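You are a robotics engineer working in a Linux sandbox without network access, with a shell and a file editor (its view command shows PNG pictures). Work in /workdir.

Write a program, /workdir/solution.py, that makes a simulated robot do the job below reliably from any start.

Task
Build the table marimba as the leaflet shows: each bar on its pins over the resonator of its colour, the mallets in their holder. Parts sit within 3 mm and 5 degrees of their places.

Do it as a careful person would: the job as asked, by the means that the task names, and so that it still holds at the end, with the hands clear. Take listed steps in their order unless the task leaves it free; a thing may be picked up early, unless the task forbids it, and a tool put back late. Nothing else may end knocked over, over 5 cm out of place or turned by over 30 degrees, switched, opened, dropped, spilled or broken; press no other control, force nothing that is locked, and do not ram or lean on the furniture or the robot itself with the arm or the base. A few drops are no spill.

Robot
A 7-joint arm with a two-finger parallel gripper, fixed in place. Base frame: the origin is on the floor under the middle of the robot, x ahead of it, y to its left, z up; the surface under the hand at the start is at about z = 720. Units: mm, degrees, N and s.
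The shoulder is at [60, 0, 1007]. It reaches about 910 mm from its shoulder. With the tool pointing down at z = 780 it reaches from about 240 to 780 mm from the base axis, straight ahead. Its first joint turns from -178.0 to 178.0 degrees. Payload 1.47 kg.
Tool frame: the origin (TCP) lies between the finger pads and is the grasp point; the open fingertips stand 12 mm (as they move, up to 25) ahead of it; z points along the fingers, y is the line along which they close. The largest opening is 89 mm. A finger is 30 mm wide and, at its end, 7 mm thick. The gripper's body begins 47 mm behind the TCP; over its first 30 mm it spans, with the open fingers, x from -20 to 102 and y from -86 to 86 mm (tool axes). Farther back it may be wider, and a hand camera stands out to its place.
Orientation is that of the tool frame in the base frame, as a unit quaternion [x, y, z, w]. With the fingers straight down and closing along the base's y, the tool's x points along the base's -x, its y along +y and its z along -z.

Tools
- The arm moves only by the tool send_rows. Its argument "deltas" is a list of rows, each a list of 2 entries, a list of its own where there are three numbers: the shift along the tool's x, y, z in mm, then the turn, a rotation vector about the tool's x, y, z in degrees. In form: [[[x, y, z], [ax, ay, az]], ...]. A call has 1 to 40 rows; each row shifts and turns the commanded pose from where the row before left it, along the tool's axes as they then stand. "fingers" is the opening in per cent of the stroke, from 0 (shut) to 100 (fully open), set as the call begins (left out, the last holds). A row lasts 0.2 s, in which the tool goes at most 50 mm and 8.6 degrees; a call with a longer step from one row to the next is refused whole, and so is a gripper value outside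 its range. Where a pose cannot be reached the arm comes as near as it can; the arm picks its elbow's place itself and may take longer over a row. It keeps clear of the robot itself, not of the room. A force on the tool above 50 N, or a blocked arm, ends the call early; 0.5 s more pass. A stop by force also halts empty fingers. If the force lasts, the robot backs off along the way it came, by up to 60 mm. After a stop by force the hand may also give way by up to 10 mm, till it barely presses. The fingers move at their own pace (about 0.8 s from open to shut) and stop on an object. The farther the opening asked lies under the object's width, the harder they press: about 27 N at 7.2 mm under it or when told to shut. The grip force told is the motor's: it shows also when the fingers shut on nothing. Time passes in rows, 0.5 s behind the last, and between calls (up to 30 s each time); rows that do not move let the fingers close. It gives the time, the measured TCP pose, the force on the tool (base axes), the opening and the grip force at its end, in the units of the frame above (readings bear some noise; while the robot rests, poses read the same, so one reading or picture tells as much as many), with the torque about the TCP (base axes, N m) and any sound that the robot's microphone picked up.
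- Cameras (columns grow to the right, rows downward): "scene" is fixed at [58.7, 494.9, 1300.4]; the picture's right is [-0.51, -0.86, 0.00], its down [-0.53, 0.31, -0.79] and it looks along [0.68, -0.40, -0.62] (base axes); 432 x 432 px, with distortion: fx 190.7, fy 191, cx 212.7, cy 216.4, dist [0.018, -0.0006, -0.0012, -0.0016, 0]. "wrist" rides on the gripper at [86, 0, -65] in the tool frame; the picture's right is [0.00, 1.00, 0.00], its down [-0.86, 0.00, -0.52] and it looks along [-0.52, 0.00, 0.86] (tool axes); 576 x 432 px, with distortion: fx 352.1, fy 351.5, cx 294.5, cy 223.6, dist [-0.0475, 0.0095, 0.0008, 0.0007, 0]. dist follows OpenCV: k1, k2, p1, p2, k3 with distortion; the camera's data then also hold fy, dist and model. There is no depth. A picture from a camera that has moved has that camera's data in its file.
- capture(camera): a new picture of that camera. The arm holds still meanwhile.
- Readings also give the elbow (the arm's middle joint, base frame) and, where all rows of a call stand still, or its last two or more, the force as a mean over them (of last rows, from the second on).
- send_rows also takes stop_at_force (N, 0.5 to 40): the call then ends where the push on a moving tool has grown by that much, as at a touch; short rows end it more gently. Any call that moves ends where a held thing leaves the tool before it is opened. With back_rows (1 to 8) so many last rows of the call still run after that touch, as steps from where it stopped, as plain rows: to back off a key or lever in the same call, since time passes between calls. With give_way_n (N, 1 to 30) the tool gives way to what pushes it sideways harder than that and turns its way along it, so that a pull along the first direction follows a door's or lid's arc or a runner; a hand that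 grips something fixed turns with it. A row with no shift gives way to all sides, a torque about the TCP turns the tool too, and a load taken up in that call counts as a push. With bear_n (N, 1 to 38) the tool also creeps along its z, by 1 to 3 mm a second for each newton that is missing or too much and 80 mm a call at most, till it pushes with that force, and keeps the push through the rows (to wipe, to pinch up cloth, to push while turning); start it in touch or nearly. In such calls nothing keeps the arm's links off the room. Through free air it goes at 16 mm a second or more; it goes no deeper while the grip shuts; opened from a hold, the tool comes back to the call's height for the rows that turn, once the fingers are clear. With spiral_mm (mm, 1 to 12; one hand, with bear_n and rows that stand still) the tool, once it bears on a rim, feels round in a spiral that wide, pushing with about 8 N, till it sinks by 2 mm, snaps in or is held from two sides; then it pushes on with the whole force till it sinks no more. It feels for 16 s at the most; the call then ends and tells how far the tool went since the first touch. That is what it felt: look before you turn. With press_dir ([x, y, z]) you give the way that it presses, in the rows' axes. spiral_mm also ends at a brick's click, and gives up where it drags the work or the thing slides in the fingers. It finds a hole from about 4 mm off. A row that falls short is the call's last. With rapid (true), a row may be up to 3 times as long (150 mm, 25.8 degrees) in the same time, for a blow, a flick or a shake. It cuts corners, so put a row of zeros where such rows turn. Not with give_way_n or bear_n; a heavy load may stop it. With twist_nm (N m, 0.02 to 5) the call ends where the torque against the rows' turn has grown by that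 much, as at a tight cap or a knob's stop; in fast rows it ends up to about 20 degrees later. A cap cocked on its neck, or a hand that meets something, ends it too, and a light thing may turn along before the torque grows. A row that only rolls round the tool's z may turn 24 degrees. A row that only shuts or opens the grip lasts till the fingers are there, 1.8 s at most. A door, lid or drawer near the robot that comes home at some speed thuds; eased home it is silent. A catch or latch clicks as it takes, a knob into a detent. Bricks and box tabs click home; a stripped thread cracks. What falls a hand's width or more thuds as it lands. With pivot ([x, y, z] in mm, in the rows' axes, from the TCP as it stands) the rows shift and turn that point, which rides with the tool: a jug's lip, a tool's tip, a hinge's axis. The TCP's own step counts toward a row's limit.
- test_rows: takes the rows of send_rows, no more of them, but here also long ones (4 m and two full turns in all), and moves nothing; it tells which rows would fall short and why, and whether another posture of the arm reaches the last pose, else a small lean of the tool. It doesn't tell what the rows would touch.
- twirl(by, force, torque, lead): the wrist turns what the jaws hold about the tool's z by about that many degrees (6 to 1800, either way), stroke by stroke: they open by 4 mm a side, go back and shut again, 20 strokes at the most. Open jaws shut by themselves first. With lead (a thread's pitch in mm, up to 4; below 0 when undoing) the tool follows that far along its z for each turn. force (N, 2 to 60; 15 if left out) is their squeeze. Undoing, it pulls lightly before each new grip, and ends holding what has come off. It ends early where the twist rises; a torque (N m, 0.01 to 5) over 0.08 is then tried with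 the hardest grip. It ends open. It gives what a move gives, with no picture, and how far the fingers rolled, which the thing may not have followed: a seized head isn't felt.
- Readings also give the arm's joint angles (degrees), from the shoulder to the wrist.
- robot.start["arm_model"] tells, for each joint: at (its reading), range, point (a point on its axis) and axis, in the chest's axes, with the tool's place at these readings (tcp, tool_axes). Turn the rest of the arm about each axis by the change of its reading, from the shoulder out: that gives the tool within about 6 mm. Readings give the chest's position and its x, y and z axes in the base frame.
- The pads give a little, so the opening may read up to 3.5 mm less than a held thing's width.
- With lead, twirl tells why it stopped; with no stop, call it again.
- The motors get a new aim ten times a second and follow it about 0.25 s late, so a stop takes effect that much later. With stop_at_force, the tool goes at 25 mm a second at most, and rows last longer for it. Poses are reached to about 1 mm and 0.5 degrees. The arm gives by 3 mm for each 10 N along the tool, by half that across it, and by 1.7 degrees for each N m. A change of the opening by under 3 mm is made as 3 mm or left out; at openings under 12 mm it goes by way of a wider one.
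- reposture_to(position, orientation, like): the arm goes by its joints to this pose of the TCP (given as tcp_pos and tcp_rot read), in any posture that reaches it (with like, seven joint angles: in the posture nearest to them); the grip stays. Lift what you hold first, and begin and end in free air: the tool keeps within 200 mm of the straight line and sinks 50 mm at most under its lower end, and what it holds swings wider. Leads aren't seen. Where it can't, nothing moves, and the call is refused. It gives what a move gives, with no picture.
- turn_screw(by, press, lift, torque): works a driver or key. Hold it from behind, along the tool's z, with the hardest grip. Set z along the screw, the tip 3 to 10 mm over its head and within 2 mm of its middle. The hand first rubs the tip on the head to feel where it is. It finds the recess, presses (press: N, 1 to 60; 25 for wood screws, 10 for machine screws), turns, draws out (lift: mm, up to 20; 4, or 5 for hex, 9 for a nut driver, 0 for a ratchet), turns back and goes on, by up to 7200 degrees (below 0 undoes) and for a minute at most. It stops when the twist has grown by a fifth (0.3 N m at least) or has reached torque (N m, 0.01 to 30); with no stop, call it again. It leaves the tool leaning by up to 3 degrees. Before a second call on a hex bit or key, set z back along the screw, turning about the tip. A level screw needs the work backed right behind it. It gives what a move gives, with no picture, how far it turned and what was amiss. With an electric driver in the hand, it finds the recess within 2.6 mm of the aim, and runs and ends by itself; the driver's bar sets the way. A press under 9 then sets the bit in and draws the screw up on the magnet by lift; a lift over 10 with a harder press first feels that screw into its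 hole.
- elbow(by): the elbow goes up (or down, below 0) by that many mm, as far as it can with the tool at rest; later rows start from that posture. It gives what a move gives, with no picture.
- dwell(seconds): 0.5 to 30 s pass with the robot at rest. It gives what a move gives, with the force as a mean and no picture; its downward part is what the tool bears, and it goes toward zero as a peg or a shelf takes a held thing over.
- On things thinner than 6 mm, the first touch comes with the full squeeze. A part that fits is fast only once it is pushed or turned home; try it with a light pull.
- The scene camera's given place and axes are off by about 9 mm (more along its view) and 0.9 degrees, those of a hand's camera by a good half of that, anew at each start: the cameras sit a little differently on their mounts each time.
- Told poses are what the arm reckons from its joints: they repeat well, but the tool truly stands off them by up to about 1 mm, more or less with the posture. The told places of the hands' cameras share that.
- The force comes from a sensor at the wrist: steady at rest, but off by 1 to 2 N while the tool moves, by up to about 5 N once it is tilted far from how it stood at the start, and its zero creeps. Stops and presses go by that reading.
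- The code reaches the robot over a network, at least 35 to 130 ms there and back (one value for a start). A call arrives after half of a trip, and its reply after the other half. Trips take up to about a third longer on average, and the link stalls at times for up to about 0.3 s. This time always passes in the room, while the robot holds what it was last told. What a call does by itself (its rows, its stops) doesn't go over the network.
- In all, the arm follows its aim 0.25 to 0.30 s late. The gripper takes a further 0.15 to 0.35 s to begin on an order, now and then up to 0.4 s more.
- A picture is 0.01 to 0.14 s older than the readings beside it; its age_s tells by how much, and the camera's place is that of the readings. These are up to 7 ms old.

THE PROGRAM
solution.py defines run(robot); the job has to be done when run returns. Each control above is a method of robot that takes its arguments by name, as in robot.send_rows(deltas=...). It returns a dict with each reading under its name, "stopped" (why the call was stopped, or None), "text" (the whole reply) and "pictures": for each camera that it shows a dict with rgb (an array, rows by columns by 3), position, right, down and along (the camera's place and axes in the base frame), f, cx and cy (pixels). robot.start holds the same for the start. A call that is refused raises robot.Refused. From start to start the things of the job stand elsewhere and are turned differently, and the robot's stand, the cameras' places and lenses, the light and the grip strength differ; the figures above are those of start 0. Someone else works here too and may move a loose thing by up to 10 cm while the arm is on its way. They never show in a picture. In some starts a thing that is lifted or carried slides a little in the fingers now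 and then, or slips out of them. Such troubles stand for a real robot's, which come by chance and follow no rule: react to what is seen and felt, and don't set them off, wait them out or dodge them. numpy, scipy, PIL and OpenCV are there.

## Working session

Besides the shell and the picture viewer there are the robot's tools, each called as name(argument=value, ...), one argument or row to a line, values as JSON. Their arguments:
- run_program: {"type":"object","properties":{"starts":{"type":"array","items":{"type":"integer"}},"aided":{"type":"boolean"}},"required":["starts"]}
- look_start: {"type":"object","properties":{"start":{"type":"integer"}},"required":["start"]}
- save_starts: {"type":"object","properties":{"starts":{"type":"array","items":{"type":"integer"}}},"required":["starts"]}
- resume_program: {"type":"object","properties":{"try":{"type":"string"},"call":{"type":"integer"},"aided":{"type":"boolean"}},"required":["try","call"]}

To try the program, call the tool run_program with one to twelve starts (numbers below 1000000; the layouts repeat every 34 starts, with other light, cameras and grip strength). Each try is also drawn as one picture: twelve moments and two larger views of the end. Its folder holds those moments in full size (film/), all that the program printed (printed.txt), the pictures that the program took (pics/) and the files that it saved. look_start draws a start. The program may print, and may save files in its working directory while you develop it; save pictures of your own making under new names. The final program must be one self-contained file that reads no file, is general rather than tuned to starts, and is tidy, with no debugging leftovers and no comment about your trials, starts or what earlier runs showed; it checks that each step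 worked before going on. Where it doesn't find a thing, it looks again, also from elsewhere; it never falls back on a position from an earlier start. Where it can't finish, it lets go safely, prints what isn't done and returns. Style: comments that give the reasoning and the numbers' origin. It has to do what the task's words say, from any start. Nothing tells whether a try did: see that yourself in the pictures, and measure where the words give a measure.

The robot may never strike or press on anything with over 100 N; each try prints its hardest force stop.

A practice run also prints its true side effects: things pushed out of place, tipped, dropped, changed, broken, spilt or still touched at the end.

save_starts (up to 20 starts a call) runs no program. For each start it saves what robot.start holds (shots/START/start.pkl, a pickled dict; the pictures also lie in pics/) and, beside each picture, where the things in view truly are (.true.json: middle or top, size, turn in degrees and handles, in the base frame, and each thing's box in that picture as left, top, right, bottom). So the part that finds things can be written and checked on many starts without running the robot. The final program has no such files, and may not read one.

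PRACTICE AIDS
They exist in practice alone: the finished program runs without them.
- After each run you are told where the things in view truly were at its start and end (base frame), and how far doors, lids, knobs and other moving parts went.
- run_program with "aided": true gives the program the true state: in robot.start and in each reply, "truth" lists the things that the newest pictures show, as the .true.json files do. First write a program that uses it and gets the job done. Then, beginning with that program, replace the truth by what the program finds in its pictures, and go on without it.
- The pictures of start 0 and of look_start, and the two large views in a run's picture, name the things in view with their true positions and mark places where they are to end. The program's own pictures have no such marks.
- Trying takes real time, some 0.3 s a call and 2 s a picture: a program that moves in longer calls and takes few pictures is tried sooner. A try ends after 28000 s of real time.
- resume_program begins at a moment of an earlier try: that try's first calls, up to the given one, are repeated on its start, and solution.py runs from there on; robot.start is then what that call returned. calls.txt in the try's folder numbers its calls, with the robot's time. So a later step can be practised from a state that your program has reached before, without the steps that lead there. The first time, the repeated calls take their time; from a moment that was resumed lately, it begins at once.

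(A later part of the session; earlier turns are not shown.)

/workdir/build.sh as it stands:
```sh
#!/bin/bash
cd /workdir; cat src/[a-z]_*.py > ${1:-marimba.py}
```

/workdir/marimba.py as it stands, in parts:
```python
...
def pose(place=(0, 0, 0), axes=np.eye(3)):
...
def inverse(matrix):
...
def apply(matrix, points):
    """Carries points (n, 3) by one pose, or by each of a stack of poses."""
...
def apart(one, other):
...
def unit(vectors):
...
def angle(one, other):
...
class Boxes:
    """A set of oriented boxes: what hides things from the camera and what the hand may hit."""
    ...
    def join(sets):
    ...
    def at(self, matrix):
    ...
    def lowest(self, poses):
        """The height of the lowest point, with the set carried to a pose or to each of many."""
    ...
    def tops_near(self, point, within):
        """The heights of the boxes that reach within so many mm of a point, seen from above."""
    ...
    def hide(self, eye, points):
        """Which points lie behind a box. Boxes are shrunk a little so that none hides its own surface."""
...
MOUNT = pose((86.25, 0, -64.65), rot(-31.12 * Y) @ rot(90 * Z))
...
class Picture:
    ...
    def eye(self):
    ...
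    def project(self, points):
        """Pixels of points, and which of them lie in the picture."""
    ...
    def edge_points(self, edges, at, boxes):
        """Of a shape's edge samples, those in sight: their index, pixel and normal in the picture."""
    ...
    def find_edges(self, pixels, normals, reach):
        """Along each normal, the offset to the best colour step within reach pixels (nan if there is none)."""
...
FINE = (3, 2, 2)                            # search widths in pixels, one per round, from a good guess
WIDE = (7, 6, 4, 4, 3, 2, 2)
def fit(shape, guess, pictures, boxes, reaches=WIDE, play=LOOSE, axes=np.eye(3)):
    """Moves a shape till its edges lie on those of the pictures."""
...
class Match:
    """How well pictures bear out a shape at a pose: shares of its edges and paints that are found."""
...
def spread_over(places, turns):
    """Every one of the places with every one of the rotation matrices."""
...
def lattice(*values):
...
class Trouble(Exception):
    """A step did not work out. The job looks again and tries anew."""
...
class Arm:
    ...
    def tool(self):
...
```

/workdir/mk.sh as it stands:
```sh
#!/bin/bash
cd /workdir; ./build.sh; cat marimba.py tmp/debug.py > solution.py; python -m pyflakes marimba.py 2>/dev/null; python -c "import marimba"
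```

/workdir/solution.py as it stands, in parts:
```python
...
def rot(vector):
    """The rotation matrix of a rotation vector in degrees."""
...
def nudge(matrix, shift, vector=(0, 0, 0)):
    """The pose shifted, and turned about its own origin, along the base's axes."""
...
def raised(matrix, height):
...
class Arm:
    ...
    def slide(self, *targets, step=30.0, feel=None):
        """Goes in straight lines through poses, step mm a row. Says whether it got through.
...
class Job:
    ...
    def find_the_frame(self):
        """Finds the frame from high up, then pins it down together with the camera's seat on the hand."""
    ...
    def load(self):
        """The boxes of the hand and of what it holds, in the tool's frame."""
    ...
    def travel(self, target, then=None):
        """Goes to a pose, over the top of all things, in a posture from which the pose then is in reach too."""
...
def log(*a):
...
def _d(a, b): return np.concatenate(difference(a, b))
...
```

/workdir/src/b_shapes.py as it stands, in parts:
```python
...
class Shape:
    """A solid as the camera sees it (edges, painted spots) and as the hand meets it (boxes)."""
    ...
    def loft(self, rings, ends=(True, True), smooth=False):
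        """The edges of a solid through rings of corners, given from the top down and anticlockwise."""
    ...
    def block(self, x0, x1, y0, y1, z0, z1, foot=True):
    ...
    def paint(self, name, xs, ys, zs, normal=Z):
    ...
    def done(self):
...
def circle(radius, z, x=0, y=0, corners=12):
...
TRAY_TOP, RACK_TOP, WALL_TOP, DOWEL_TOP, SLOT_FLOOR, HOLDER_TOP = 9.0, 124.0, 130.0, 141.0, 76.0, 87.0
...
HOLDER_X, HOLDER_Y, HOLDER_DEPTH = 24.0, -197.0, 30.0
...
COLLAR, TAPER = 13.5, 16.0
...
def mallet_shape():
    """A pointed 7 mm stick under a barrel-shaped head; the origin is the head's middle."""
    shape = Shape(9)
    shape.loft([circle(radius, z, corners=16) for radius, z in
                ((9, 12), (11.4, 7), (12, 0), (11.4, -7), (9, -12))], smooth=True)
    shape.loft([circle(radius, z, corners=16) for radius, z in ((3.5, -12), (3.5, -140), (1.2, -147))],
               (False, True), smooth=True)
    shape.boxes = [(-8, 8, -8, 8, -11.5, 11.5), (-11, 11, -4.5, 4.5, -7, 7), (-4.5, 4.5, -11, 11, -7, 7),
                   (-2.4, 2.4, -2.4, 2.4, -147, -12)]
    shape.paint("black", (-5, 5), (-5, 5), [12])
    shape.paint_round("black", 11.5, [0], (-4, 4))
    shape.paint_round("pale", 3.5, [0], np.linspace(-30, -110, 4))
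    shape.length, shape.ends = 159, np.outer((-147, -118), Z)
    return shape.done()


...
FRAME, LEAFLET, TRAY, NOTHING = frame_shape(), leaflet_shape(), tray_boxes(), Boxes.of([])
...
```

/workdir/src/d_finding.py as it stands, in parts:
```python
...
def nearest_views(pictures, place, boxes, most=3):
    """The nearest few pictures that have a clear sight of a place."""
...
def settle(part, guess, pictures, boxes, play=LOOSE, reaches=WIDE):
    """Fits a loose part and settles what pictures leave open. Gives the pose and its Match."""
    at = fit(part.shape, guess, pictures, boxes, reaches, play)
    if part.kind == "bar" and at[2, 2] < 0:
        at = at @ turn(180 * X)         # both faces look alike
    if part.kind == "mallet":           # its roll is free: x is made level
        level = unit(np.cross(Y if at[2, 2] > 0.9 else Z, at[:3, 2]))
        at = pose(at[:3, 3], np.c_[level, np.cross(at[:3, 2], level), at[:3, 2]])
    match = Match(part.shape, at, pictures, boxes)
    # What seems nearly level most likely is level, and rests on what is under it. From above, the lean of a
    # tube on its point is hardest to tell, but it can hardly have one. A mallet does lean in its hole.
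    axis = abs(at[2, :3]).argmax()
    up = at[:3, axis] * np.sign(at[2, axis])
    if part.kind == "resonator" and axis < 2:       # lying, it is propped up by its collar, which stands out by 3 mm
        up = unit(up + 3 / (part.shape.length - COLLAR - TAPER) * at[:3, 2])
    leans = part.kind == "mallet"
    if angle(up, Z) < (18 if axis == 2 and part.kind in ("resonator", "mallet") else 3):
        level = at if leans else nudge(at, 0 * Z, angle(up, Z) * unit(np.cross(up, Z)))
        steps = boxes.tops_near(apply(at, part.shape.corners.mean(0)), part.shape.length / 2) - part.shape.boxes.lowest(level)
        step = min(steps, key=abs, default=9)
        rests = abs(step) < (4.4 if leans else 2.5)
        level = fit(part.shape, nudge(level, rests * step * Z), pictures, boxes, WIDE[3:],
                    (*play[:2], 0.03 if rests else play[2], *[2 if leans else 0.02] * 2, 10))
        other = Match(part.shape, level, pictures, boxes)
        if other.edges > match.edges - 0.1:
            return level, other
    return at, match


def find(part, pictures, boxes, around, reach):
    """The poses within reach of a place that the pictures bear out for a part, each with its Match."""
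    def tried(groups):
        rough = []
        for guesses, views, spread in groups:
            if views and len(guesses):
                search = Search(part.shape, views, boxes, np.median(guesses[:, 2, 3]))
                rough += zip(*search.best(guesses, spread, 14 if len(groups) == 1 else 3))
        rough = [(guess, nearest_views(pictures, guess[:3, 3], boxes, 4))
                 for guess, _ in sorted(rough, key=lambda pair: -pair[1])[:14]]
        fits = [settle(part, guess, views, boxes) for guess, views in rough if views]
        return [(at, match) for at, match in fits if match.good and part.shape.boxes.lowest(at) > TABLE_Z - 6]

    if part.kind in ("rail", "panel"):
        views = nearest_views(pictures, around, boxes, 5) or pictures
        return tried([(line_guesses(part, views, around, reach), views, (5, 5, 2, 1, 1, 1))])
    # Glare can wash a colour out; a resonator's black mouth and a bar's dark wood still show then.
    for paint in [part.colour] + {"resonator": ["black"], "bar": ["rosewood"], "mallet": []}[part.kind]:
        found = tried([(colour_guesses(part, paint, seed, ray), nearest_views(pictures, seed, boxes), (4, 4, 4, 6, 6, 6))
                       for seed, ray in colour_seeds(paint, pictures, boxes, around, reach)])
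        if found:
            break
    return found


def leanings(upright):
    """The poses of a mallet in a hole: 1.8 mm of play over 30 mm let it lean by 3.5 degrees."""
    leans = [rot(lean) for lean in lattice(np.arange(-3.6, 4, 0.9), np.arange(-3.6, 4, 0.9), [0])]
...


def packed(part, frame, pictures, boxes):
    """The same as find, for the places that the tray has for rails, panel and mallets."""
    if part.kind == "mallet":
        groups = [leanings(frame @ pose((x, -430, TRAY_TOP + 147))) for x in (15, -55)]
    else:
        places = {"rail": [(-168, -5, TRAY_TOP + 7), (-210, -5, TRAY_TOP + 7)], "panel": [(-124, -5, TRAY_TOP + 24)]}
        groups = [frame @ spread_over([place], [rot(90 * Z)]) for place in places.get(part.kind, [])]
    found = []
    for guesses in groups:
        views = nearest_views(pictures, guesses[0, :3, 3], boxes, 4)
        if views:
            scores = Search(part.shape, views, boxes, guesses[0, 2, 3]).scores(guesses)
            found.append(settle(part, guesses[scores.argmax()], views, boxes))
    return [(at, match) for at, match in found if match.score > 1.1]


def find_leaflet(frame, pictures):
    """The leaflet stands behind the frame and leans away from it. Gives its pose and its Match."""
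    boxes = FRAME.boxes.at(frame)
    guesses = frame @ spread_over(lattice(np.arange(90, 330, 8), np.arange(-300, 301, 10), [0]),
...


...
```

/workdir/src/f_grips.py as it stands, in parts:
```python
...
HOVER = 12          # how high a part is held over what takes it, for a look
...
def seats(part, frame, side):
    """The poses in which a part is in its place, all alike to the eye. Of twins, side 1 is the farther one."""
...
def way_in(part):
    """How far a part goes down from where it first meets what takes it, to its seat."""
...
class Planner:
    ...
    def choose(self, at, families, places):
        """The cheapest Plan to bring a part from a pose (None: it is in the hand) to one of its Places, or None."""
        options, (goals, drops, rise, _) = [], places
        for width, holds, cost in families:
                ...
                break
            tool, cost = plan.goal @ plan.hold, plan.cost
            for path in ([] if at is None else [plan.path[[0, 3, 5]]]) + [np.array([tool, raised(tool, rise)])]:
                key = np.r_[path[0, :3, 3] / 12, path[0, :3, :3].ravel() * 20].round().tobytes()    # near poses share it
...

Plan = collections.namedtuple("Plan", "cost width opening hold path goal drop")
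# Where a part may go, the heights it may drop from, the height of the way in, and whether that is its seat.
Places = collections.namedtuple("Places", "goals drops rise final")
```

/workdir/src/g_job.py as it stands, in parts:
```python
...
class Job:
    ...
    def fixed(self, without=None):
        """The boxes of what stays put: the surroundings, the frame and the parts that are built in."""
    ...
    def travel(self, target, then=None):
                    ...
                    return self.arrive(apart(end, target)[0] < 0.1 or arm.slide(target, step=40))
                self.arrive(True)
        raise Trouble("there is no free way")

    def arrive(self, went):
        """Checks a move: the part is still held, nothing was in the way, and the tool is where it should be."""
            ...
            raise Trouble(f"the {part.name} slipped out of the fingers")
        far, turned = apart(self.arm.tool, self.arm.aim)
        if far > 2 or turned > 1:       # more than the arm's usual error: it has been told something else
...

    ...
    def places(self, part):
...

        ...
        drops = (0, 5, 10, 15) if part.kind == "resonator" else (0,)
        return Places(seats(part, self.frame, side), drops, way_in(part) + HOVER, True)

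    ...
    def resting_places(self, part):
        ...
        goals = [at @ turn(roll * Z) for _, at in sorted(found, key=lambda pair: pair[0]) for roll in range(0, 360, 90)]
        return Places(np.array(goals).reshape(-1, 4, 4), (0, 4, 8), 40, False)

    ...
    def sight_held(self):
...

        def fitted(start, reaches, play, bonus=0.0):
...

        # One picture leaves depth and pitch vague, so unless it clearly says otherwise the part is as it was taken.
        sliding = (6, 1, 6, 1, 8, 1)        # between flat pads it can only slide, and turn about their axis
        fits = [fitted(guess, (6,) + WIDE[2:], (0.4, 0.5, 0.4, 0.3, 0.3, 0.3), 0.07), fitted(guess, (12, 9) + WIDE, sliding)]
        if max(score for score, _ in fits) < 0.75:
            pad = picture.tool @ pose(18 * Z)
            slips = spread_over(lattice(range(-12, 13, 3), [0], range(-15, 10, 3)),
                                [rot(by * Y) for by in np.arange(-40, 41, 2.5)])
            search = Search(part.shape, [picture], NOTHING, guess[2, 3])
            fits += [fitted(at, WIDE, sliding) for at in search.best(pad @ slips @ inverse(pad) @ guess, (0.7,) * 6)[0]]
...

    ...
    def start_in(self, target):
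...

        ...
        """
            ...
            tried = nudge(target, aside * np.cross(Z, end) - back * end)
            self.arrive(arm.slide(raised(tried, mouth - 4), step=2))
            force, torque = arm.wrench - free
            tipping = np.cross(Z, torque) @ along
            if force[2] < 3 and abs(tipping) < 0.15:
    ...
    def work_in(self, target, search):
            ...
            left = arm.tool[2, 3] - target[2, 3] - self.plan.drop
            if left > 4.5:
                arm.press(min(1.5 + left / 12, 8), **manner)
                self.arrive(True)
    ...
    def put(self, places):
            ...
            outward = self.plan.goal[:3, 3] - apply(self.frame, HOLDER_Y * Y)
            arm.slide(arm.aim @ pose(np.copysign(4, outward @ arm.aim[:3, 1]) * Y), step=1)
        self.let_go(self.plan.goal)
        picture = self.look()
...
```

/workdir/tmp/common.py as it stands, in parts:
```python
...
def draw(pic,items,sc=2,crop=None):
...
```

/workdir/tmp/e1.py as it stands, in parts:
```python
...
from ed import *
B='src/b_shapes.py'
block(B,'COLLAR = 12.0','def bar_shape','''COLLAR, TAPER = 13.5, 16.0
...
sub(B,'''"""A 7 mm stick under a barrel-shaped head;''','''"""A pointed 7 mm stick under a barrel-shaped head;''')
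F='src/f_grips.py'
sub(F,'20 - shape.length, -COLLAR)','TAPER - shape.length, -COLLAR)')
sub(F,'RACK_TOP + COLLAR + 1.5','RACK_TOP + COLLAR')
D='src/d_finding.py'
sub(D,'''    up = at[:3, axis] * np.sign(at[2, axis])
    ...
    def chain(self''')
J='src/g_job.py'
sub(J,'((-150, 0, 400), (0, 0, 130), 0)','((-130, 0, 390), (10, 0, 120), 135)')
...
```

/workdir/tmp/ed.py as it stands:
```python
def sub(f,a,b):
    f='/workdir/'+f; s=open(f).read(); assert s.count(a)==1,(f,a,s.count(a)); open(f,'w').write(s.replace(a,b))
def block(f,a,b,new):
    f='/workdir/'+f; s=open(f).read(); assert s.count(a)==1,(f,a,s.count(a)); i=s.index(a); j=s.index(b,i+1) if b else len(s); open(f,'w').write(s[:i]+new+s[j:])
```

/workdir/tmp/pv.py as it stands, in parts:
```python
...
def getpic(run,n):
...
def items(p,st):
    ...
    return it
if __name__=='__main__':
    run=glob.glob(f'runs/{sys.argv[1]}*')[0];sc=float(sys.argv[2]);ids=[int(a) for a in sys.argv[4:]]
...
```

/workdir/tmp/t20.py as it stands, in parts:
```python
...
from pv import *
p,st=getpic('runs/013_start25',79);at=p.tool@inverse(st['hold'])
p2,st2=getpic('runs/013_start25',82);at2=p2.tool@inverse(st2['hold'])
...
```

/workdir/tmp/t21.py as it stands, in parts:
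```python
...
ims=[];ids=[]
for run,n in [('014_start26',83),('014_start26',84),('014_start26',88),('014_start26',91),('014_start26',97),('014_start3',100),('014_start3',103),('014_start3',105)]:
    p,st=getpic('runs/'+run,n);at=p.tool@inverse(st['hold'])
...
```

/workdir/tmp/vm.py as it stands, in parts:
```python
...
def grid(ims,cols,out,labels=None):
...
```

View /workdir/tmp/o.png

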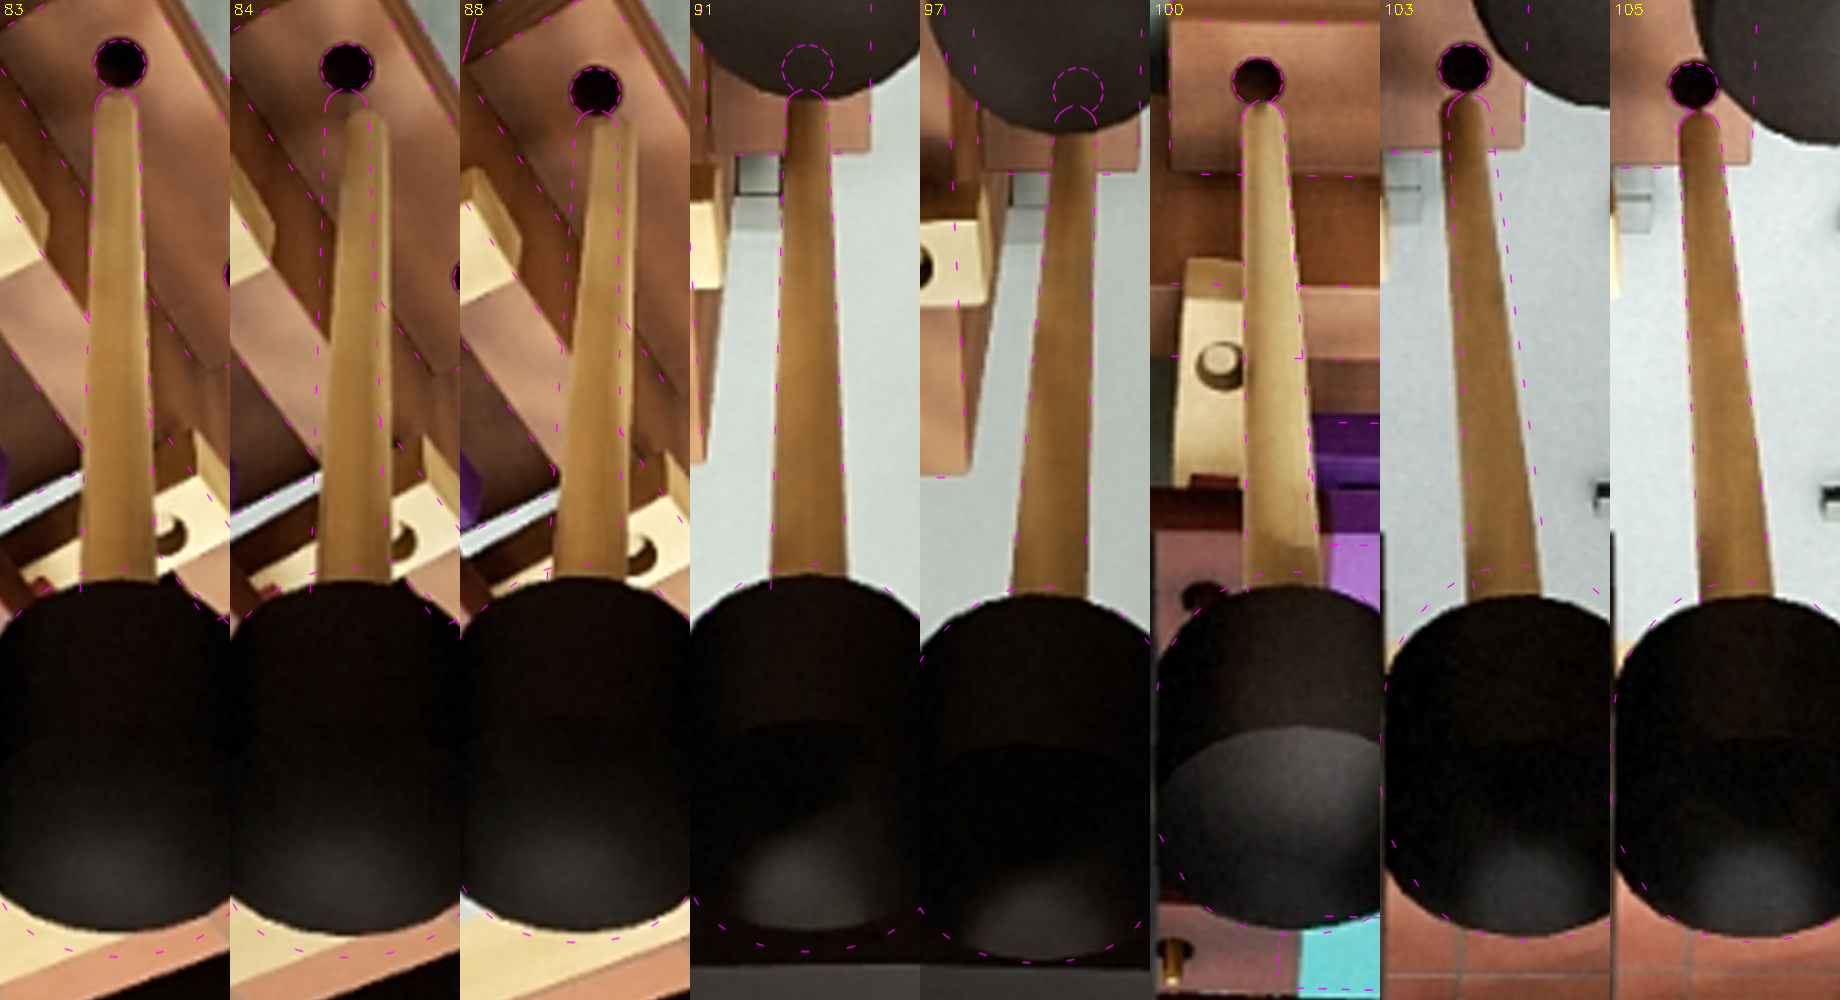

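```bash
cd /workdir && export OMP_NUM_THREADS=1 OPENBLAS_NUM_THREADS=1 && cat > tmp/t22.py <<'E'
from pv import *
def shp(q,step=3):
    a,b,r1,z1,r2,z2,t,tr,R=q
    s=Shape(step)
    s.loft([circle(r,z,corners=24) for r,z in ((r1*.55,z1+(12-z1)*.75),(r1,z1),(R,b),(R,-a),(r2,-z2))],smooth=True)
    s.loft([circle(r,z,corners=16) for r,z in ((3.5,-12),(3.5,t-147),(tr,-147))],(False,True),smooth=True)
    s.boxes=[(-8,8,-8,8,-8,10),(-11,11,-4.5,4.5,-5,5),(-4.5,4.5,-11,11,-5,5),(-2.4,2.4,-2.4,2.4,-140,-12)]
    s.paint("black",(-5,5),(-5,5),[12])
    return s.done()
D=[]
for run,n in [('014_start26',83),('014_start26',84),('014_start26',88),('014_start26',91),('014_start3',99),('014_start3',103),('013_start25',79),('013_start25',82)]:
    p,st=getpic('runs/'+run,n);at=p.tool@pose((0,0,11.6),inverse(st['hold'])[:3,:3])
    D.append([p,at,NOTHING,(1.5,.5,.05,3,3,1),p.tool[:3,:3],n])
for run,n in [('014_start26',82),('014_start26',90),('014_start3',98),('014_start3',102),('014_start3',101),('014_start3',106),('014_start26',89),('014_start26',98),('014_start26',101),('014_start3',109)]:
    p,st=getpic('runs/'+run,n)
    for nm,a,d in st['parts']:
        if nm=='mallet' and a is not None and p.project(a[None,:3,3])[1][0]:
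            a=a.copy();a[2,3]=924.3 if a[2,3]>900 else 876.3
            D.append([p,a,Boxes.join([FRAME.boxes.at(st['frame']),TRAY.at(st['frame'])]),(8,8,.05,3,3,1),np.eye(3),n])
def sc(q,upd=False):
    out=[];s=shp(q)
    for d in D:
        p,a,B,pl,ax,n=d;at=fit(s,a,[p],B,(12,9)+WIDE if upd else FINE,pl,ax)
        if upd:d[1]=at
        i,px,nn=p.edge_points(s.edges,at,Boxes.join([B,s.boxes.at(at)]));o=np.nan_to_num(abs(p.find_edges(px,nn,3)),nan=9)
        k=s.edges[i,2]>-13
        out.append((np.exp(-(o[k]/.9)**2).mean() if k.any() else 0,np.exp(-(o[~k]/.9)**2).mean() if (~k).any() else 0))
    return np.array(out)
q=np.array([6,6,8,10,8,10,7,1.2,12.])
if __name__=='__main__':
  print(sc(q,True).T)
  for it in range(3):
    for k in (0,1,2,3,4,5,8):
        vals=q[k]+np.array([-1.5,-.7,0,.7,1.5])*(.25 if k==8 else 1)
        r=[]
        for v in vals:
            w=q.copy();w[k]=v;r.append(sc(w)[:,0].mean())
        q[k]=vals[np.argmax(r)]
    print(q,sc(q,True).mean(0))
  s=shp(q,6);ims=[]
  for d in D[:14]:
    print(d[5],apply(inverse(d[0].tool),apply(d[1],[(0,0,0),(0,0,-147)])).ravel())
    ims.append(draw(d[0],[(s,d[1])],2.6 if d[3][0]<2 else 4,(d[1][:3,3],130)))
  grid(ims,7,'tmp/o.png',[d[5] for d in D])
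E
python tmp/t22.py
```

```text
[[0.48 0.42 0.38 0.43 0.39 0.49 0.49 0.55 0.82 0.81 0.85 0.85 0.76 0.73 0.64 0.76 0.47 0.85 0.76 0.83 0.85 0.82 0.86 0.78]
 [0.83 0.81 0.86 0.87 0.81 0.93 0.74 0.73 0.8  0.88 0.92 0.87 0.93 0.85 0.62 0.84 0.8  0.92 0.73 0.79 0.94 0.93 0.93 0.97]]
[ 6.    6.    9.5  10.    9.5  10.    7.    1.2  11.82] [0.78 0.85]
[ 6.7   6.    9.5  10.    9.5  10.    7.    1.2  11.82] [0.78 0.84]
[ 6.7   6.    9.5  10.    9.5  10.    7.    1.2  11.82] [0.78 0.85]
83 [  0.24   0.25  11.6    0.63   0.19 158.6 ]
84 [  0.09   0.12  11.6    0.69   3.81 158.55]
88 [  0.46   0.1   11.59  -3.12   7.07 158.39]
91 [  0.62   0.21  11.6   -1.17   0.37 158.59]
99 [ -0.56   0.37  11.59   2.08   5.   158.5 ]
103 [ -1.57   0.2   11.6    0.5   -0.42 158.58]
79 [ -0.44  -0.13  11.59  -0.36   3.13 158.55]
82 [ -0.75  -0.08  11.6    2.25  -0.3  158.57]
82 [  0.07   0.35  86.8    7.19   0.09 233.63]
82 [-31.89 -65.23  88.33 -27.96 -58.33 235.12]
90 [ -0.69   0.17  86.68   6.7    0.95 233.49]
98 [ -1.55  -0.01  85.83   7.96  -1.38 232.52]
98 [-36.69 -63.75  87.34 -33.03 -58.17 234.19]
102 [  0.03   0.08  86.81   6.09   0.27 233.68]
```

View /workdir/tmp/o.png

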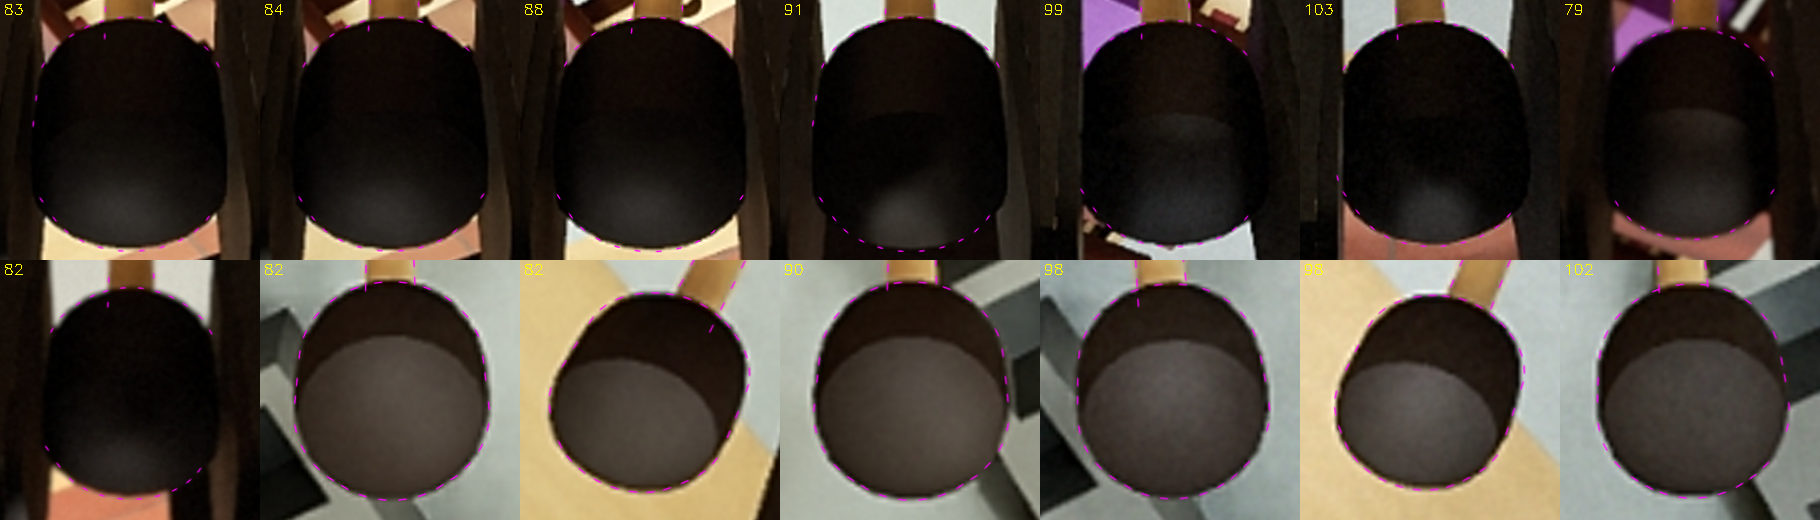

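```bash
cd /workdir && export OMP_NUM_THREADS=1 OPENBLAS_NUM_THREADS=1 && cat > tmp/res.py <<'E'
"""res.py RUN PIC [extra.py]: solution.py that resumes just before that picture, with the Job's state of then."""
import sys,pickle,glob,os,re,numpy as np
run=glob.glob(f'/workdir/runs/{sys.argv[1]}*')[0];n=int(sys.argv[2]);start=re.search(r'start(\d+)',run).group(1)
calls=[l.split() for l in open(run+'/calls.txt') if l.strip() and l.split()[0].isdigit()]
caps=[int(c[0]) for c in calls if c[-1]=='capture']
st=pickle.load(open(f'{run}/p{n:03}.pkl','rb'));first=pickle.load(open(f'{run}/p010.pkl','rb'))
S=pickle.load(open(f'/workdir/shots/{int(start)%34}/start.pkl','rb'))
L=lambda a:None if a is None else np.asarray(a).tolist()
state=dict(model={k:L(v) if not isinstance(v,str) else v for k,v in S['arm_model'].items()},chest=L(S['chest position']),E=L(st['E']),frame=L(st['frame']),tray=L(first['frame']),leaflet=L(st['leaflet']),parts=[(a,L(b),c) for a,b,c in st['parts']],aim=L(st['aim']))
os.system('/workdir/mk.sh')
open('/workdir/solution.py','a').write(f'''
_ST={state!r}
_A=lambda a: None if a is None else np.array(a)
def _resumed(self):
    self.mount_error,self.frame,self.tray,self.leaflet=(_A(_ST[k]) for k in ("E","frame","tray","leaflet"))
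    pool=list(self.parts)
    for name,at,done in _ST["parts"]:
        part=[p for p in pool if p.name==name][0];pool.remove(part);part.at,part.done=_A(at),done
    self.arm.aim=_A(_ST["aim"])
Job.find_the_frame=_resumed
_loc=Job.locate
Job.locate=lambda s,pics,*a: pics and _loc(s,pics,*a)
_laf=Job.look_at_frame;_inst=Job.install;_sts=Job.sits
def _inst2(s,part):
    if not part.done: Job.look_at_frame=_laf;Job.sits=_sts
    return _inst(s,part)
Job.install=_inst2;Job.look_at_frame=lambda s:[];Job.sits=lambda *a:True
_run2=run
def run(robot):
    robot.start["arm_model"]=_ST["model"];robot.start["chest position"]=_ST["chest"]
    _run2(robot)
'''+(open(sys.argv[3]).read() if len(sys.argv)>3 else ''))
print(os.path.basename(run),'call',caps[n-1]-1)
E
cat > tmp/x1.py <<'E'
def _build(self):
    self.find_the_frame();arm=self.arm
    rnd=np.random.default_rng(0)
    for k in range(12):
        top=pose(apply(self.frame,(rnd.uniform(-40,40),rnd.uniform(-200,150),330)),rot(rnd.uniform(-100,100)*Z)@rot(180*X))
        self.travel(top);out=[]
        def rec():
            tip=apply(arm.tool,158*Z)-apply(want,158*Z);out.append(np.r_[tip[:2],_d(want,arm.tool)[5]])
        want=top;rec()
        want=raised(top,-9);arm.slide(want,step=3);rec()
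        fix=np.zeros(3);yaw=0
        if k%2: fix=-np.r_[out[-1][:2],0];yaw=-out[-1][2]
        want=raised(top,-11);arm.slide(nudge(want,fix,yaw*Z),step=1);rec()
        want=raised(top,-15);arm.slide(nudge(want,fix,yaw*Z),step=2);rec()
        want=raised(top,-25);arm.slide(nudge(want,fix,yaw*Z),step=2);rec()
        log("LAG",k%2,*out)
Job.build=_build
E
python tmp/res.py 014_start26 81 tmp/x1.py
```

```text
014_start26 call 383
```

resume_program(
  try="014_start26",
  call=383,
)

```text
start 26: the program ran to its end; ended at 743 s after 60 calls; force stops 0; side effects: none; picture: runs/015_start26/film.png
truly, at the start (base frame, mm): red resonator middle [540.0, 410.0, 781.0], turned -90.0 degrees; red marimba bar middle [393.0, -200.0, 742.0], turned -90.0 degrees; orange resonator middle [603.0, -167.0, 777.0], turned -104.0 degrees; orange marimba bar middle [393.0, 355.0, 742.0], turned -90.0 degrees; yellow resonator middle [540.0, 520.0, 773.0], turned -90.0 degrees; yellow marimba bar middle [393.0, 465.0, 742.0], turned -90.0 degrees; green resonator middle [613.0, -224.0, 769.0], turned 143.0 degrees; green marimba bar middle [393.0, -145.0, 742.0], turned -90.0 degrees; teal resonator middle [603.0, 371.0, 765.0], turned 36.0 degrees; teal marimba bar middle [455.0, 564.0, 737.0], turned -20.0 degrees; blue resonator middle [494.0, -261.0, 761.0], turned 88.0 degrees; blue marimba bar middle [393.0, -255.0, 742.0], turned -90.0 degrees; purple resonator middle [615.0, 528.0, 757.0], turned 53.0 degrees; purple marimba bar middle [345.0, 417.0, 742.0], turned -89.0 degrees; inlaid front panel middle [401.0, 110.0, 753.0], turned -90.0 degrees; pin rail middle [357.0, 110.0, 745.0], turned -90.0 degrees
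truly, at the end (base frame, mm): red resonator middle [525.0, 250.0, 805.0], turned -90.0 degrees; red marimba bar middle [524.0, 250.0, 870.0], turned -90.0 degrees; orange resonator middle [524.0, 205.0, 809.0], turned 91.0 degrees; orange marimba bar middle [525.0, 205.0, 870.0], turned -90.0 degrees; yellow resonator middle [524.0, 160.0, 813.0], turned -90.0 degrees; yellow marimba bar middle [525.0, 160.0, 870.0], turned -90.0 degrees; green resonator middle [525.0, 115.0, 817.0], turned -90.0 degrees; green marimba bar middle [525.0, 115.0, 870.0], turned -90.0 degrees; teal resonator middle [525.0, 70.0, 821.0], turned 90.0 degrees; teal marimba bar middle [525.0, 70.0, 870.0], turned -90.0 degrees; blue resonator middle [525.0, 25.0, 825.0], turned 90.0 degrees; blue marimba bar middle [524.0, 25.0, 870.0], turned -90.0 degrees; purple resonator middle [525.0, -20.0, 829.0], turned 90.0 degrees; purple marimba bar middle [525.0, -20.0, 870.0], turned -90.0 degrees; inlaid front panel middle [459.0, 114.0, 820.0], turned -90.0 degrees; pin rail middle [484.0, 115.0, 866.0], turned -87.0 degrees
Not done: mallet, mallet
```

```bash
cd /workdir && cat runs/015*/log.txt | cut -c1-200
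```

```text
[655] LAG 0 [0.42 0.07 0.02] [ 0.32 -0.03  0.02] [0.42 0.27 0.02] [ 0.42 -0.13  0.02] [0.42 0.17 0.02]
[664] LAG 1 [ 0.87 -0.21 -0.25] [1.16 0.03 0.15] [-0.84 -0.37  0.15] [-0.64 -0.47  0.15] [-0.74 -0.27  0.15]
[672] LAG 0 [-0.19 -0.63 -0.24] [-0.09  0.07 -0.12] [ 0.02 -0.31 -0.12] [ 0.12 -0.31 -0.12] [-0.08 -0.11 -0.12]
[680] LAG 1 [ 0.08 -0.03  0.05] [ 0.28 -0.13  0.05] [ 0.28 -0.13  0.05] [ 0.28 -0.03  0.05] [0.38 0.27 0.05]
[689] LAG 0 [ 0.45  0.21 -0.14] [-0.14  0.59 -0.24] [ 0.06  0.59 -0.24] [ 0.06  0.49 -0.24] [-0.04  0.59 -0.24]
[697] LAG 1 [ 0.6  -0.12  0.08] [ 0.6  -0.42  0.08] [ 0.3  -0.02  0.08] [-0.32 -0.04  0.08] [0.2  0.18 0.08]
[705] LAG 0 [ 0.13 -0.1   0.04] [0.43 0.1  0.12] [ 0.33 -0.1   0.12] [ 0.33 -0.1   0.12] [0.33 0.1  0.12]
[713] LAG 1 [ 0.19 -0.24  0.11] [-0.02 -0.32 -0.  ] [ 0.58  0.18 -0.  ] [ 0.79  0.36 -0.  ] [ 0.38  0.08 -0.  ]
[721] LAG 0 [-0.56 -0.25 -0.2 ] [-0.06 -0.45 -0.2 ] [-0.3  -0.29 -0.2 ] [-0.5  -0.29 -0.2 ] [-0.2  -0.49 -0.2 ]
[728] LAG 1 [-0.13  0.35  0.04] [ 0.07 -0.15  0.04] [0.48 0.04 0.04] [-0.03  0.05  0.04] [-0.53  0.35  0.04]
[736] LAG 0 [ 0.09  0.1  -0.09] [-0.36  0.09 -0.03] [ 0.29  0.   -0.03] [-0.16  0.29 -0.03] [ 0.14  0.19 -0.03]
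[743] LAG 1 [0.3  0.5  0.03] [ 0.4   0.3  -0.11] [-0.2  -0.7  -0.11] [-0.   -0.8  -0.11] [-0.   -0.6  -0.11]
[743] cpu 1 pictures 0
```

```bash
cd /workdir && cat > tmp/e2.py <<'E'
import sys; sys.path.insert(0,'tmp')
from ed import *
B='src/b_shapes.py'
sub(B,'((9, 12), (11.4, 7), (12, 0), (11.4, -7), (9, -12))], smooth=True)','((5.2, 11.5), (9.5, 10), (11.9, 6.2), (11.9, -6.5), (9.5, -10))], smooth=True)')
sub(B,'(-8, 8, -8, 8, -11.5, 11.5), (-11, 11, -4.5, 4.5, -7, 7), (-4.5, 4.5, -11, 11, -7, 7),','(-8, 8, -8, 8, -10, 10), (-11, 11, -4.5, 4.5, -6.5, 6.5), (-4.5, 4.5, -11, 11, -6.5, 6.5),')
D='src/d_finding.py'
block(D,'    # What seems nearly level','def find(','''    # What seems nearly level most likely is level, and rests on what is under it. From above, the lean of a
    # tube or a stick on its point is hardest to tell, but it can hardly have one.
    axis = abs(at[2, :3]).argmax()
    up = at[:3, axis] * np.sign(at[2, axis])
    if part.kind == "resonator" and axis < 2:       # lying, it is propped up by its collar, which stands out by 3 mm
        up = unit(up + 3 / (part.shape.length - COLLAR - TAPER) * at[:3, 2])
    if angle(up, Z) < (18 if axis == 2 and part.kind in ("resonator", "mallet") else 3):
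        level = nudge(at, 0 * Z, angle(up, Z) * unit(np.cross(up, Z)))
        floors = boxes.tops_near(apply(at, part.shape.corners.mean(0)), part.shape.length / 2)
        step = min(floors - part.shape.boxes.lowest(level), key=abs, default=9)
        rests = abs(step) < (4.4 if part.kind == "mallet" else 2.5)
        level = fit(part.shape, nudge(level, rests * step * Z), pictures, boxes, WIDE[3:],
                    (*play[:2], 0.03 if rests else play[2], 0.02, 0.02, 10))
        other = Match(part.shape, level, pictures, boxes)
        if other.edges > match.edges - 0.1:
            return level, other
    return at, match


''')
block(D,'def leanings(','def find_leaflet','''def packed(part, frame, pictures, boxes):
    """The same as find, for the places that the tray has for rails, panel and mallets."""
    places = {"rail": [(-168, -5, 7), (-210, -5, 7)], "panel": [(-124, -5, 24)], "mallet": [(15, -430, 147), (-55, -430, 147)]}
    found = []
    for place in places.get(part.kind, []):
        guess = frame @ pose(place + TRAY_TOP * Z, rot(90 * Z))
        views = nearest_views(pictures, guess[:3, 3], boxes, 4)
        if views:
            found.append(settle(part, guess, views, boxes))
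    return [(at, match) for at, match in found if match.score > 1.1]


def leanings(upright):
    """The poses of a mallet in a hole: 1.8 mm of play over 25 mm let it lean by 4 degrees."""
    leans = [rot(lean) for lean in lattice(np.arange(-4, 4.1, 0.8), np.arange(-4, 4.1, 0.8), [0])]
    return upright @ spread_over([-130 * Z], leans) @ pose(130 * Z)


''')
J='src/g_job.py'
block(J,'        # One picture leaves depth and pitch vague','        if max(score for','''        # One picture leaves depth and pitch vague, so unless it clearly says otherwise the part is as it was taken.
        firm = (0.4, 0.5, 0.4, 0.3, 0.3, 0.3)
        sliding = (6, 1, 6, 1, 8, 1)        # between flat pads it can only slide, and turn about their axis
        if part.kind == "mallet":           # a round head turns every way, but cannot slide far and still be held
            firm, sliding = (1.5, 0.5, 0.1, 3, 0.5, 1), (3, 0.5, 1, 5, 5, 1)
        fits = [fitted(guess, (12, 9) + WIDE if part.kind == "mallet" else (6,) + WIDE[2:], firm, 0.07),
                fitted(guess, (12, 9) + WIDE, sliding)]
''')
sub(J,'''            if left > 4.5:
''','''            if left > 4.5 and (self.held.kind != "mallet" or left < HOLDER_DEPTH - 2):     # a point would only skid
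''')
F='src/f_grips.py'
sub(F,'options, (goals, drops, rise, _) = [], places','options, (goals, drops, rise, watch, _) = [], places')
sub(F,'''            tool, cost = plan.goal @ plan.hold, plan.cost
''','''            tool = plan.goal @ plan.hold
            cost = plan.cost + 3 * self.fixed.hide(apply(raised(tool, rise), MOUNT[:3, 3]), watch).any()
''')
sub(F,'''# Where a part may go, the heights it may drop from, the height of the way in, and whether that is its seat.
Places = collections.namedtuple("Places", "goals drops rise final")''','''# Where a part may go, the heights it may drop from, the height of the way in, points that the camera should
# see from there, and whether that is its seat.
Places = collections.namedtuple("Places", "goals drops rise watch final")''')
sub(J,'''        return Places(seats(part, self.frame, side), drops, way_in(part) + HOVER, True)''','''        goals, rise = seats(part, self.frame, side), way_in(part) + HOVER
        point = apply(raised(goals[0], rise), lattice((-6, 6), (-6, 6), [-147])) if part.kind == "mallet" else []
        return Places(goals, drops, rise, point, True)''')
sub(J,'(0, 4, 8), 40, False)','(0, 4, 8), 40, [], False)')
E
python tmp/e2.py && python tmp/res.py 014_start26 81
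```

```text
014_start26 call 383
```

resume_program(
  try="014_start26",
  call=383,
)

```text
start 26: the program ran to its end; ended at 715 s after 43 calls; force stops 0; side effects: none; picture: runs/016_start26/film.png
truly, at the start (base frame, mm): red resonator middle [540.0, 410.0, 781.0], turned -90.0 degrees; red marimba bar middle [393.0, -200.0, 742.0], turned -90.0 degrees; orange resonator middle [603.0, -167.0, 777.0], turned -104.0 degrees; orange marimba bar middle [393.0, 355.0, 742.0], turned -90.0 degrees; yellow resonator middle [540.0, 520.0, 773.0], turned -90.0 degrees; yellow marimba bar middle [393.0, 465.0, 742.0], turned -90.0 degrees; green resonator middle [613.0, -224.0, 769.0], turned 143.0 degrees; green marimba bar middle [393.0, -145.0, 742.0], turned -90.0 degrees; teal resonator middle [603.0, 371.0, 765.0], turned 36.0 degrees; teal marimba bar middle [455.0, 564.0, 737.0], turned -20.0 degrees; blue resonator middle [494.0, -261.0, 761.0], turned 88.0 degrees; blue marimba bar middle [393.0, -255.0, 742.0], turned -90.0 degrees; purple resonator middle [615.0, 528.0, 757.0], turned 53.0 degrees; purple marimba bar middle [345.0, 417.0, 742.0], turned -89.0 degrees; inlaid front panel middle [401.0, 110.0, 753.0], turned -90.0 degrees; pin rail middle [357.0, 110.0, 745.0], turned -90.0 degrees
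truly, at the end (base frame, mm): red resonator middle [525.0, 250.0, 805.0], turned -90.0 degrees; red marimba bar middle [524.0, 250.0, 870.0], turned -90.0 degrees; orange resonator middle [524.0, 205.0, 809.0], turned 91.0 degrees; orange marimba bar middle [525.0, 205.0, 870.0], turned -90.0 degrees; yellow resonator middle [524.0, 160.0, 813.0], turned -90.0 degrees; yellow marimba bar middle [525.0, 160.0, 870.0], turned -90.0 degrees; green resonator middle [525.0, 115.0, 817.0], turned -90.0 degrees; green marimba bar middle [525.0, 115.0, 870.0], turned -90.0 degrees; teal resonator middle [525.0, 70.0, 821.0], turned 90.0 degrees; teal marimba bar middle [525.0, 70.0, 870.0], turned -90.0 degrees; blue resonator middle [525.0, 25.0, 825.0], turned 90.0 degrees; blue marimba bar middle [524.0, 25.0, 870.0], turned -90.0 degrees; purple resonator middle [525.0, -20.0, 829.0], turned 90.0 degrees; purple marimba bar middle [525.0, -20.0, 870.0], turned -90.0 degrees; inlaid front panel middle [459.0, 114.0, 820.0], turned -90.0 degrees; pin rail middle [484.0, 115.0, 866.0], turned -87.0 degrees
The marimba is built.
```

```bash
cd /workdir && sed 's/  */ /g' runs/016*/log.txt | grep -v "bar 3 edges"| sed 's/ q \[.*//' | cut -c1-150
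```

```text
[648] MALLET [ 468. -312. 876.] cost 1.9 w24/38 tilt 2/0 drop 0 final True hold [ 0. 0. 11.28]
[653] pic 1 lag [-0.11 0.09 0.43 0.24 -0.14 -0.1 ]
[653] approach: moved [-0.7 0.73 0.03 -0.1 -0.04 -1.34]
[660] took: width 23.1 25.0 F [-0.7, 0.5, -0.3]
[665] pic 2 lag [-0.41 0.1 0.32 -0.03 -0.17 -0.15]
[665] held: change [ 1.09 -0.35 -0. -0.09 0.7 0.09] edges 0.93 paint 0.88 n 51
[670] lowered [ 1.38 -0.12 0.34 -0.1 -0.2 -0.05] F [-0.8, 0.3, 4.9] T [-0.01, -0.08, 0.0]
[675] pic 3 lag [-1.53 0.24 -3.5 0.13 0.28 -0.02]
[675] sits mallet 1 edges 0.91 n 42 [ 4.06 6.25 -0.25 -3.1 1.27 0.02]
[675] MALLET [ 540. -315. 876.] cost 1.8 w24/38 tilt 0/0 drop 0 final True hold [ 0. 0. 11.28]
[681] pic 4 lag [-0.59 0.5 -0.31 0.2 -0.08 -0.08]
[681] approach: moved [-0.15 -0.07 -0.02 -0.04 0.24 -1.3 ]
[688] took: width 22.8 25.1 F [-0.7, 0.5, -0.1]
[693] pic 5 lag [-0.62 -0.16 -0.24 -0.06 -0.25 0.11]
[693] held: change [ 0.65 0.25 -0. -0.06 0.72 0.01] edges 0.91 paint 0.67 n 50
[698] lowered [ 0.72 -0.49 -0.04 0.09 -0.03 0.11] F [-1.7, 0.5, 5.5] T [0.01, 0.03, 0.0]
[704] pic 6 lag [-1.11 0.45 -2.9 -0.14 -0.28 -0.05]
[704] sits mallet 1 edges 0.91 n 40 [-3.71 4.93 -0.11 -2.04 -1.39 -0. ]
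[706] pic 7 lag [ 0.32 0.29 -0.14 -0.08 0.16 -0.03]
[710] pic 8 lag [-0.01 0.32 -0. -0.01 -0.1 -0.16]
[714] pic 9 lag [-0.15 0.38 0.64 0.1 0.17 0.29]
[714] sits mallet 3 edges 0.91 n 41 [ 4.84 6.26 -0.23 -2.77 2.28 0.09]
[714] sits mallet 3 edges 0.92 n 44 [-3.58 5.19 -0.13 -1.94 -1.39 -0.08]
[714] cpu 6 pictures 9
```

```bash
cd /workdir && cat > tmp/e3.py <<'E'
import sys; sys.path.insert(0,'tmp')
from ed import *
J='src/g_job.py'
block(J,'    def arrive(self','        far, turned = apart(self.arm.tool','''    def check_hold(self):
        if self.held and self.arm.opening < self.plan.width - 5:
            part, self.held = self.held, None
            part.seen = self.arm.tool[:3, 3]
            raise Trouble(f"the {part.name} slipped out of the fingers")

    def arrive(self, went):
        """Checks a move: the part is still held, nothing was in the way, and the tool is where it should be."""
        self.check_hold()
''')
s=open('/workdir/'+J).read()
s=s.replace('''                self.arrive(True)
        raise Trouble("there is no free way")''','''                self.arrive(went=True)
        raise Trouble("there is no free way")''').replace('self.arrive(True)','self.check_hold()')
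open('/workdir/'+J,'w').write(s)
sub(J,'''            self.arrive(arm.slide(raised(tried, mouth - 4), step=2))
''','''            arm.slide(raised(tried, mouth - 4), step=2)
            self.check_hold()
''')
sub(J,'''            arm.slide(arm.aim @ pose(np.copysign(4, outward @ arm.aim[:3, 1]) * Y), step=1)
''','''            hanging = raised(arm.aim, arm.tool[2, 3] + 1.5 - arm.aim[2, 3])
            arm.slide(hanging, hanging @ pose(np.copysign(4, outward @ arm.aim[:3, 1]) * Y), step=1)
''')
E
python tmp/e3.py && python tmp/res.py 014_start26 81
```

```text
014_start26 call 383
```

resume_program(
  try="014_start26",
  call=383,
)

```text
start 26: the program ran to its end; ended at 825 s after 103 calls; force stops 0; side effects: none; picture: runs/017_start26/film.png
truly, at the start (base frame, mm): red resonator middle [540.0, 410.0, 781.0], turned -90.0 degrees; red marimba bar middle [393.0, -200.0, 742.0], turned -90.0 degrees; orange resonator middle [603.0, -167.0, 777.0], turned -104.0 degrees; orange marimba bar middle [393.0, 355.0, 742.0], turned -90.0 degrees; yellow resonator middle [540.0, 520.0, 773.0], turned -90.0 degrees; yellow marimba bar middle [393.0, 465.0, 742.0], turned -90.0 degrees; green resonator middle [613.0, -224.0, 769.0], turned 143.0 degrees; green marimba bar middle [393.0, -145.0, 742.0], turned -90.0 degrees; teal resonator middle [603.0, 371.0, 765.0], turned 36.0 degrees; teal marimba bar middle [455.0, 564.0, 737.0], turned -20.0 degrees; blue resonator middle [494.0, -261.0, 761.0], turned 88.0 degrees; blue marimba bar middle [393.0, -255.0, 742.0], turned -90.0 degrees; purple resonator middle [615.0, 528.0, 757.0], turned 53.0 degrees; purple marimba bar middle [345.0, 417.0, 742.0], turned -89.0 degrees; inlaid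 front panel middle [401.0, 110.0, 753.0], turned -90.0 degrees; pin rail middle [357.0, 110.0, 745.0], turned -90.0 degrees
truly, at the end (base frame, mm): red resonator middle [525.0, 250.0, 805.0], turned -90.0 degrees; red marimba bar middle [524.0, 250.0, 870.0], turned -90.0 degrees; orange resonator middle [524.0, 205.0, 809.0], turned 91.0 degrees; orange marimba bar middle [525.0, 205.0, 870.0], turned -90.0 degrees; yellow resonator middle [524.0, 160.0, 813.0], turned -90.0 degrees; yellow marimba bar middle [525.0, 160.0, 870.0], turned -90.0 degrees; green resonator middle [525.0, 115.0, 817.0], turned -90.0 degrees; green marimba bar middle [525.0, 115.0, 870.0], turned -90.0 degrees; teal resonator middle [525.0, 70.0, 821.0], turned 90.0 degrees; teal marimba bar middle [525.0, 70.0, 870.0], turned -90.0 degrees; blue resonator middle [525.0, 25.0, 825.0], turned 90.0 degrees; blue marimba bar middle [524.0, 25.0, 870.0], turned -90.0 degrees; purple resonator middle [525.0, -20.0, 829.0], turned 90.0 degrees; purple marimba bar middle [525.0, -20.0, 870.0], turned -90.0 degrees; inlaid front panel middle [459.0, 114.0, 820.0], turned -90.0 degrees; pin rail middle [484.0, 115.0, 866.0], turned -87.0 degrees
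mallet: it has left its place
mallet: the hand finds no room to take the mallet
mallet: the hand finds no room to take the mallet
mallet: the hand finds no room to take the mallet
Stopped: a step of the leaflet could not be finished
Not done: mallet
```

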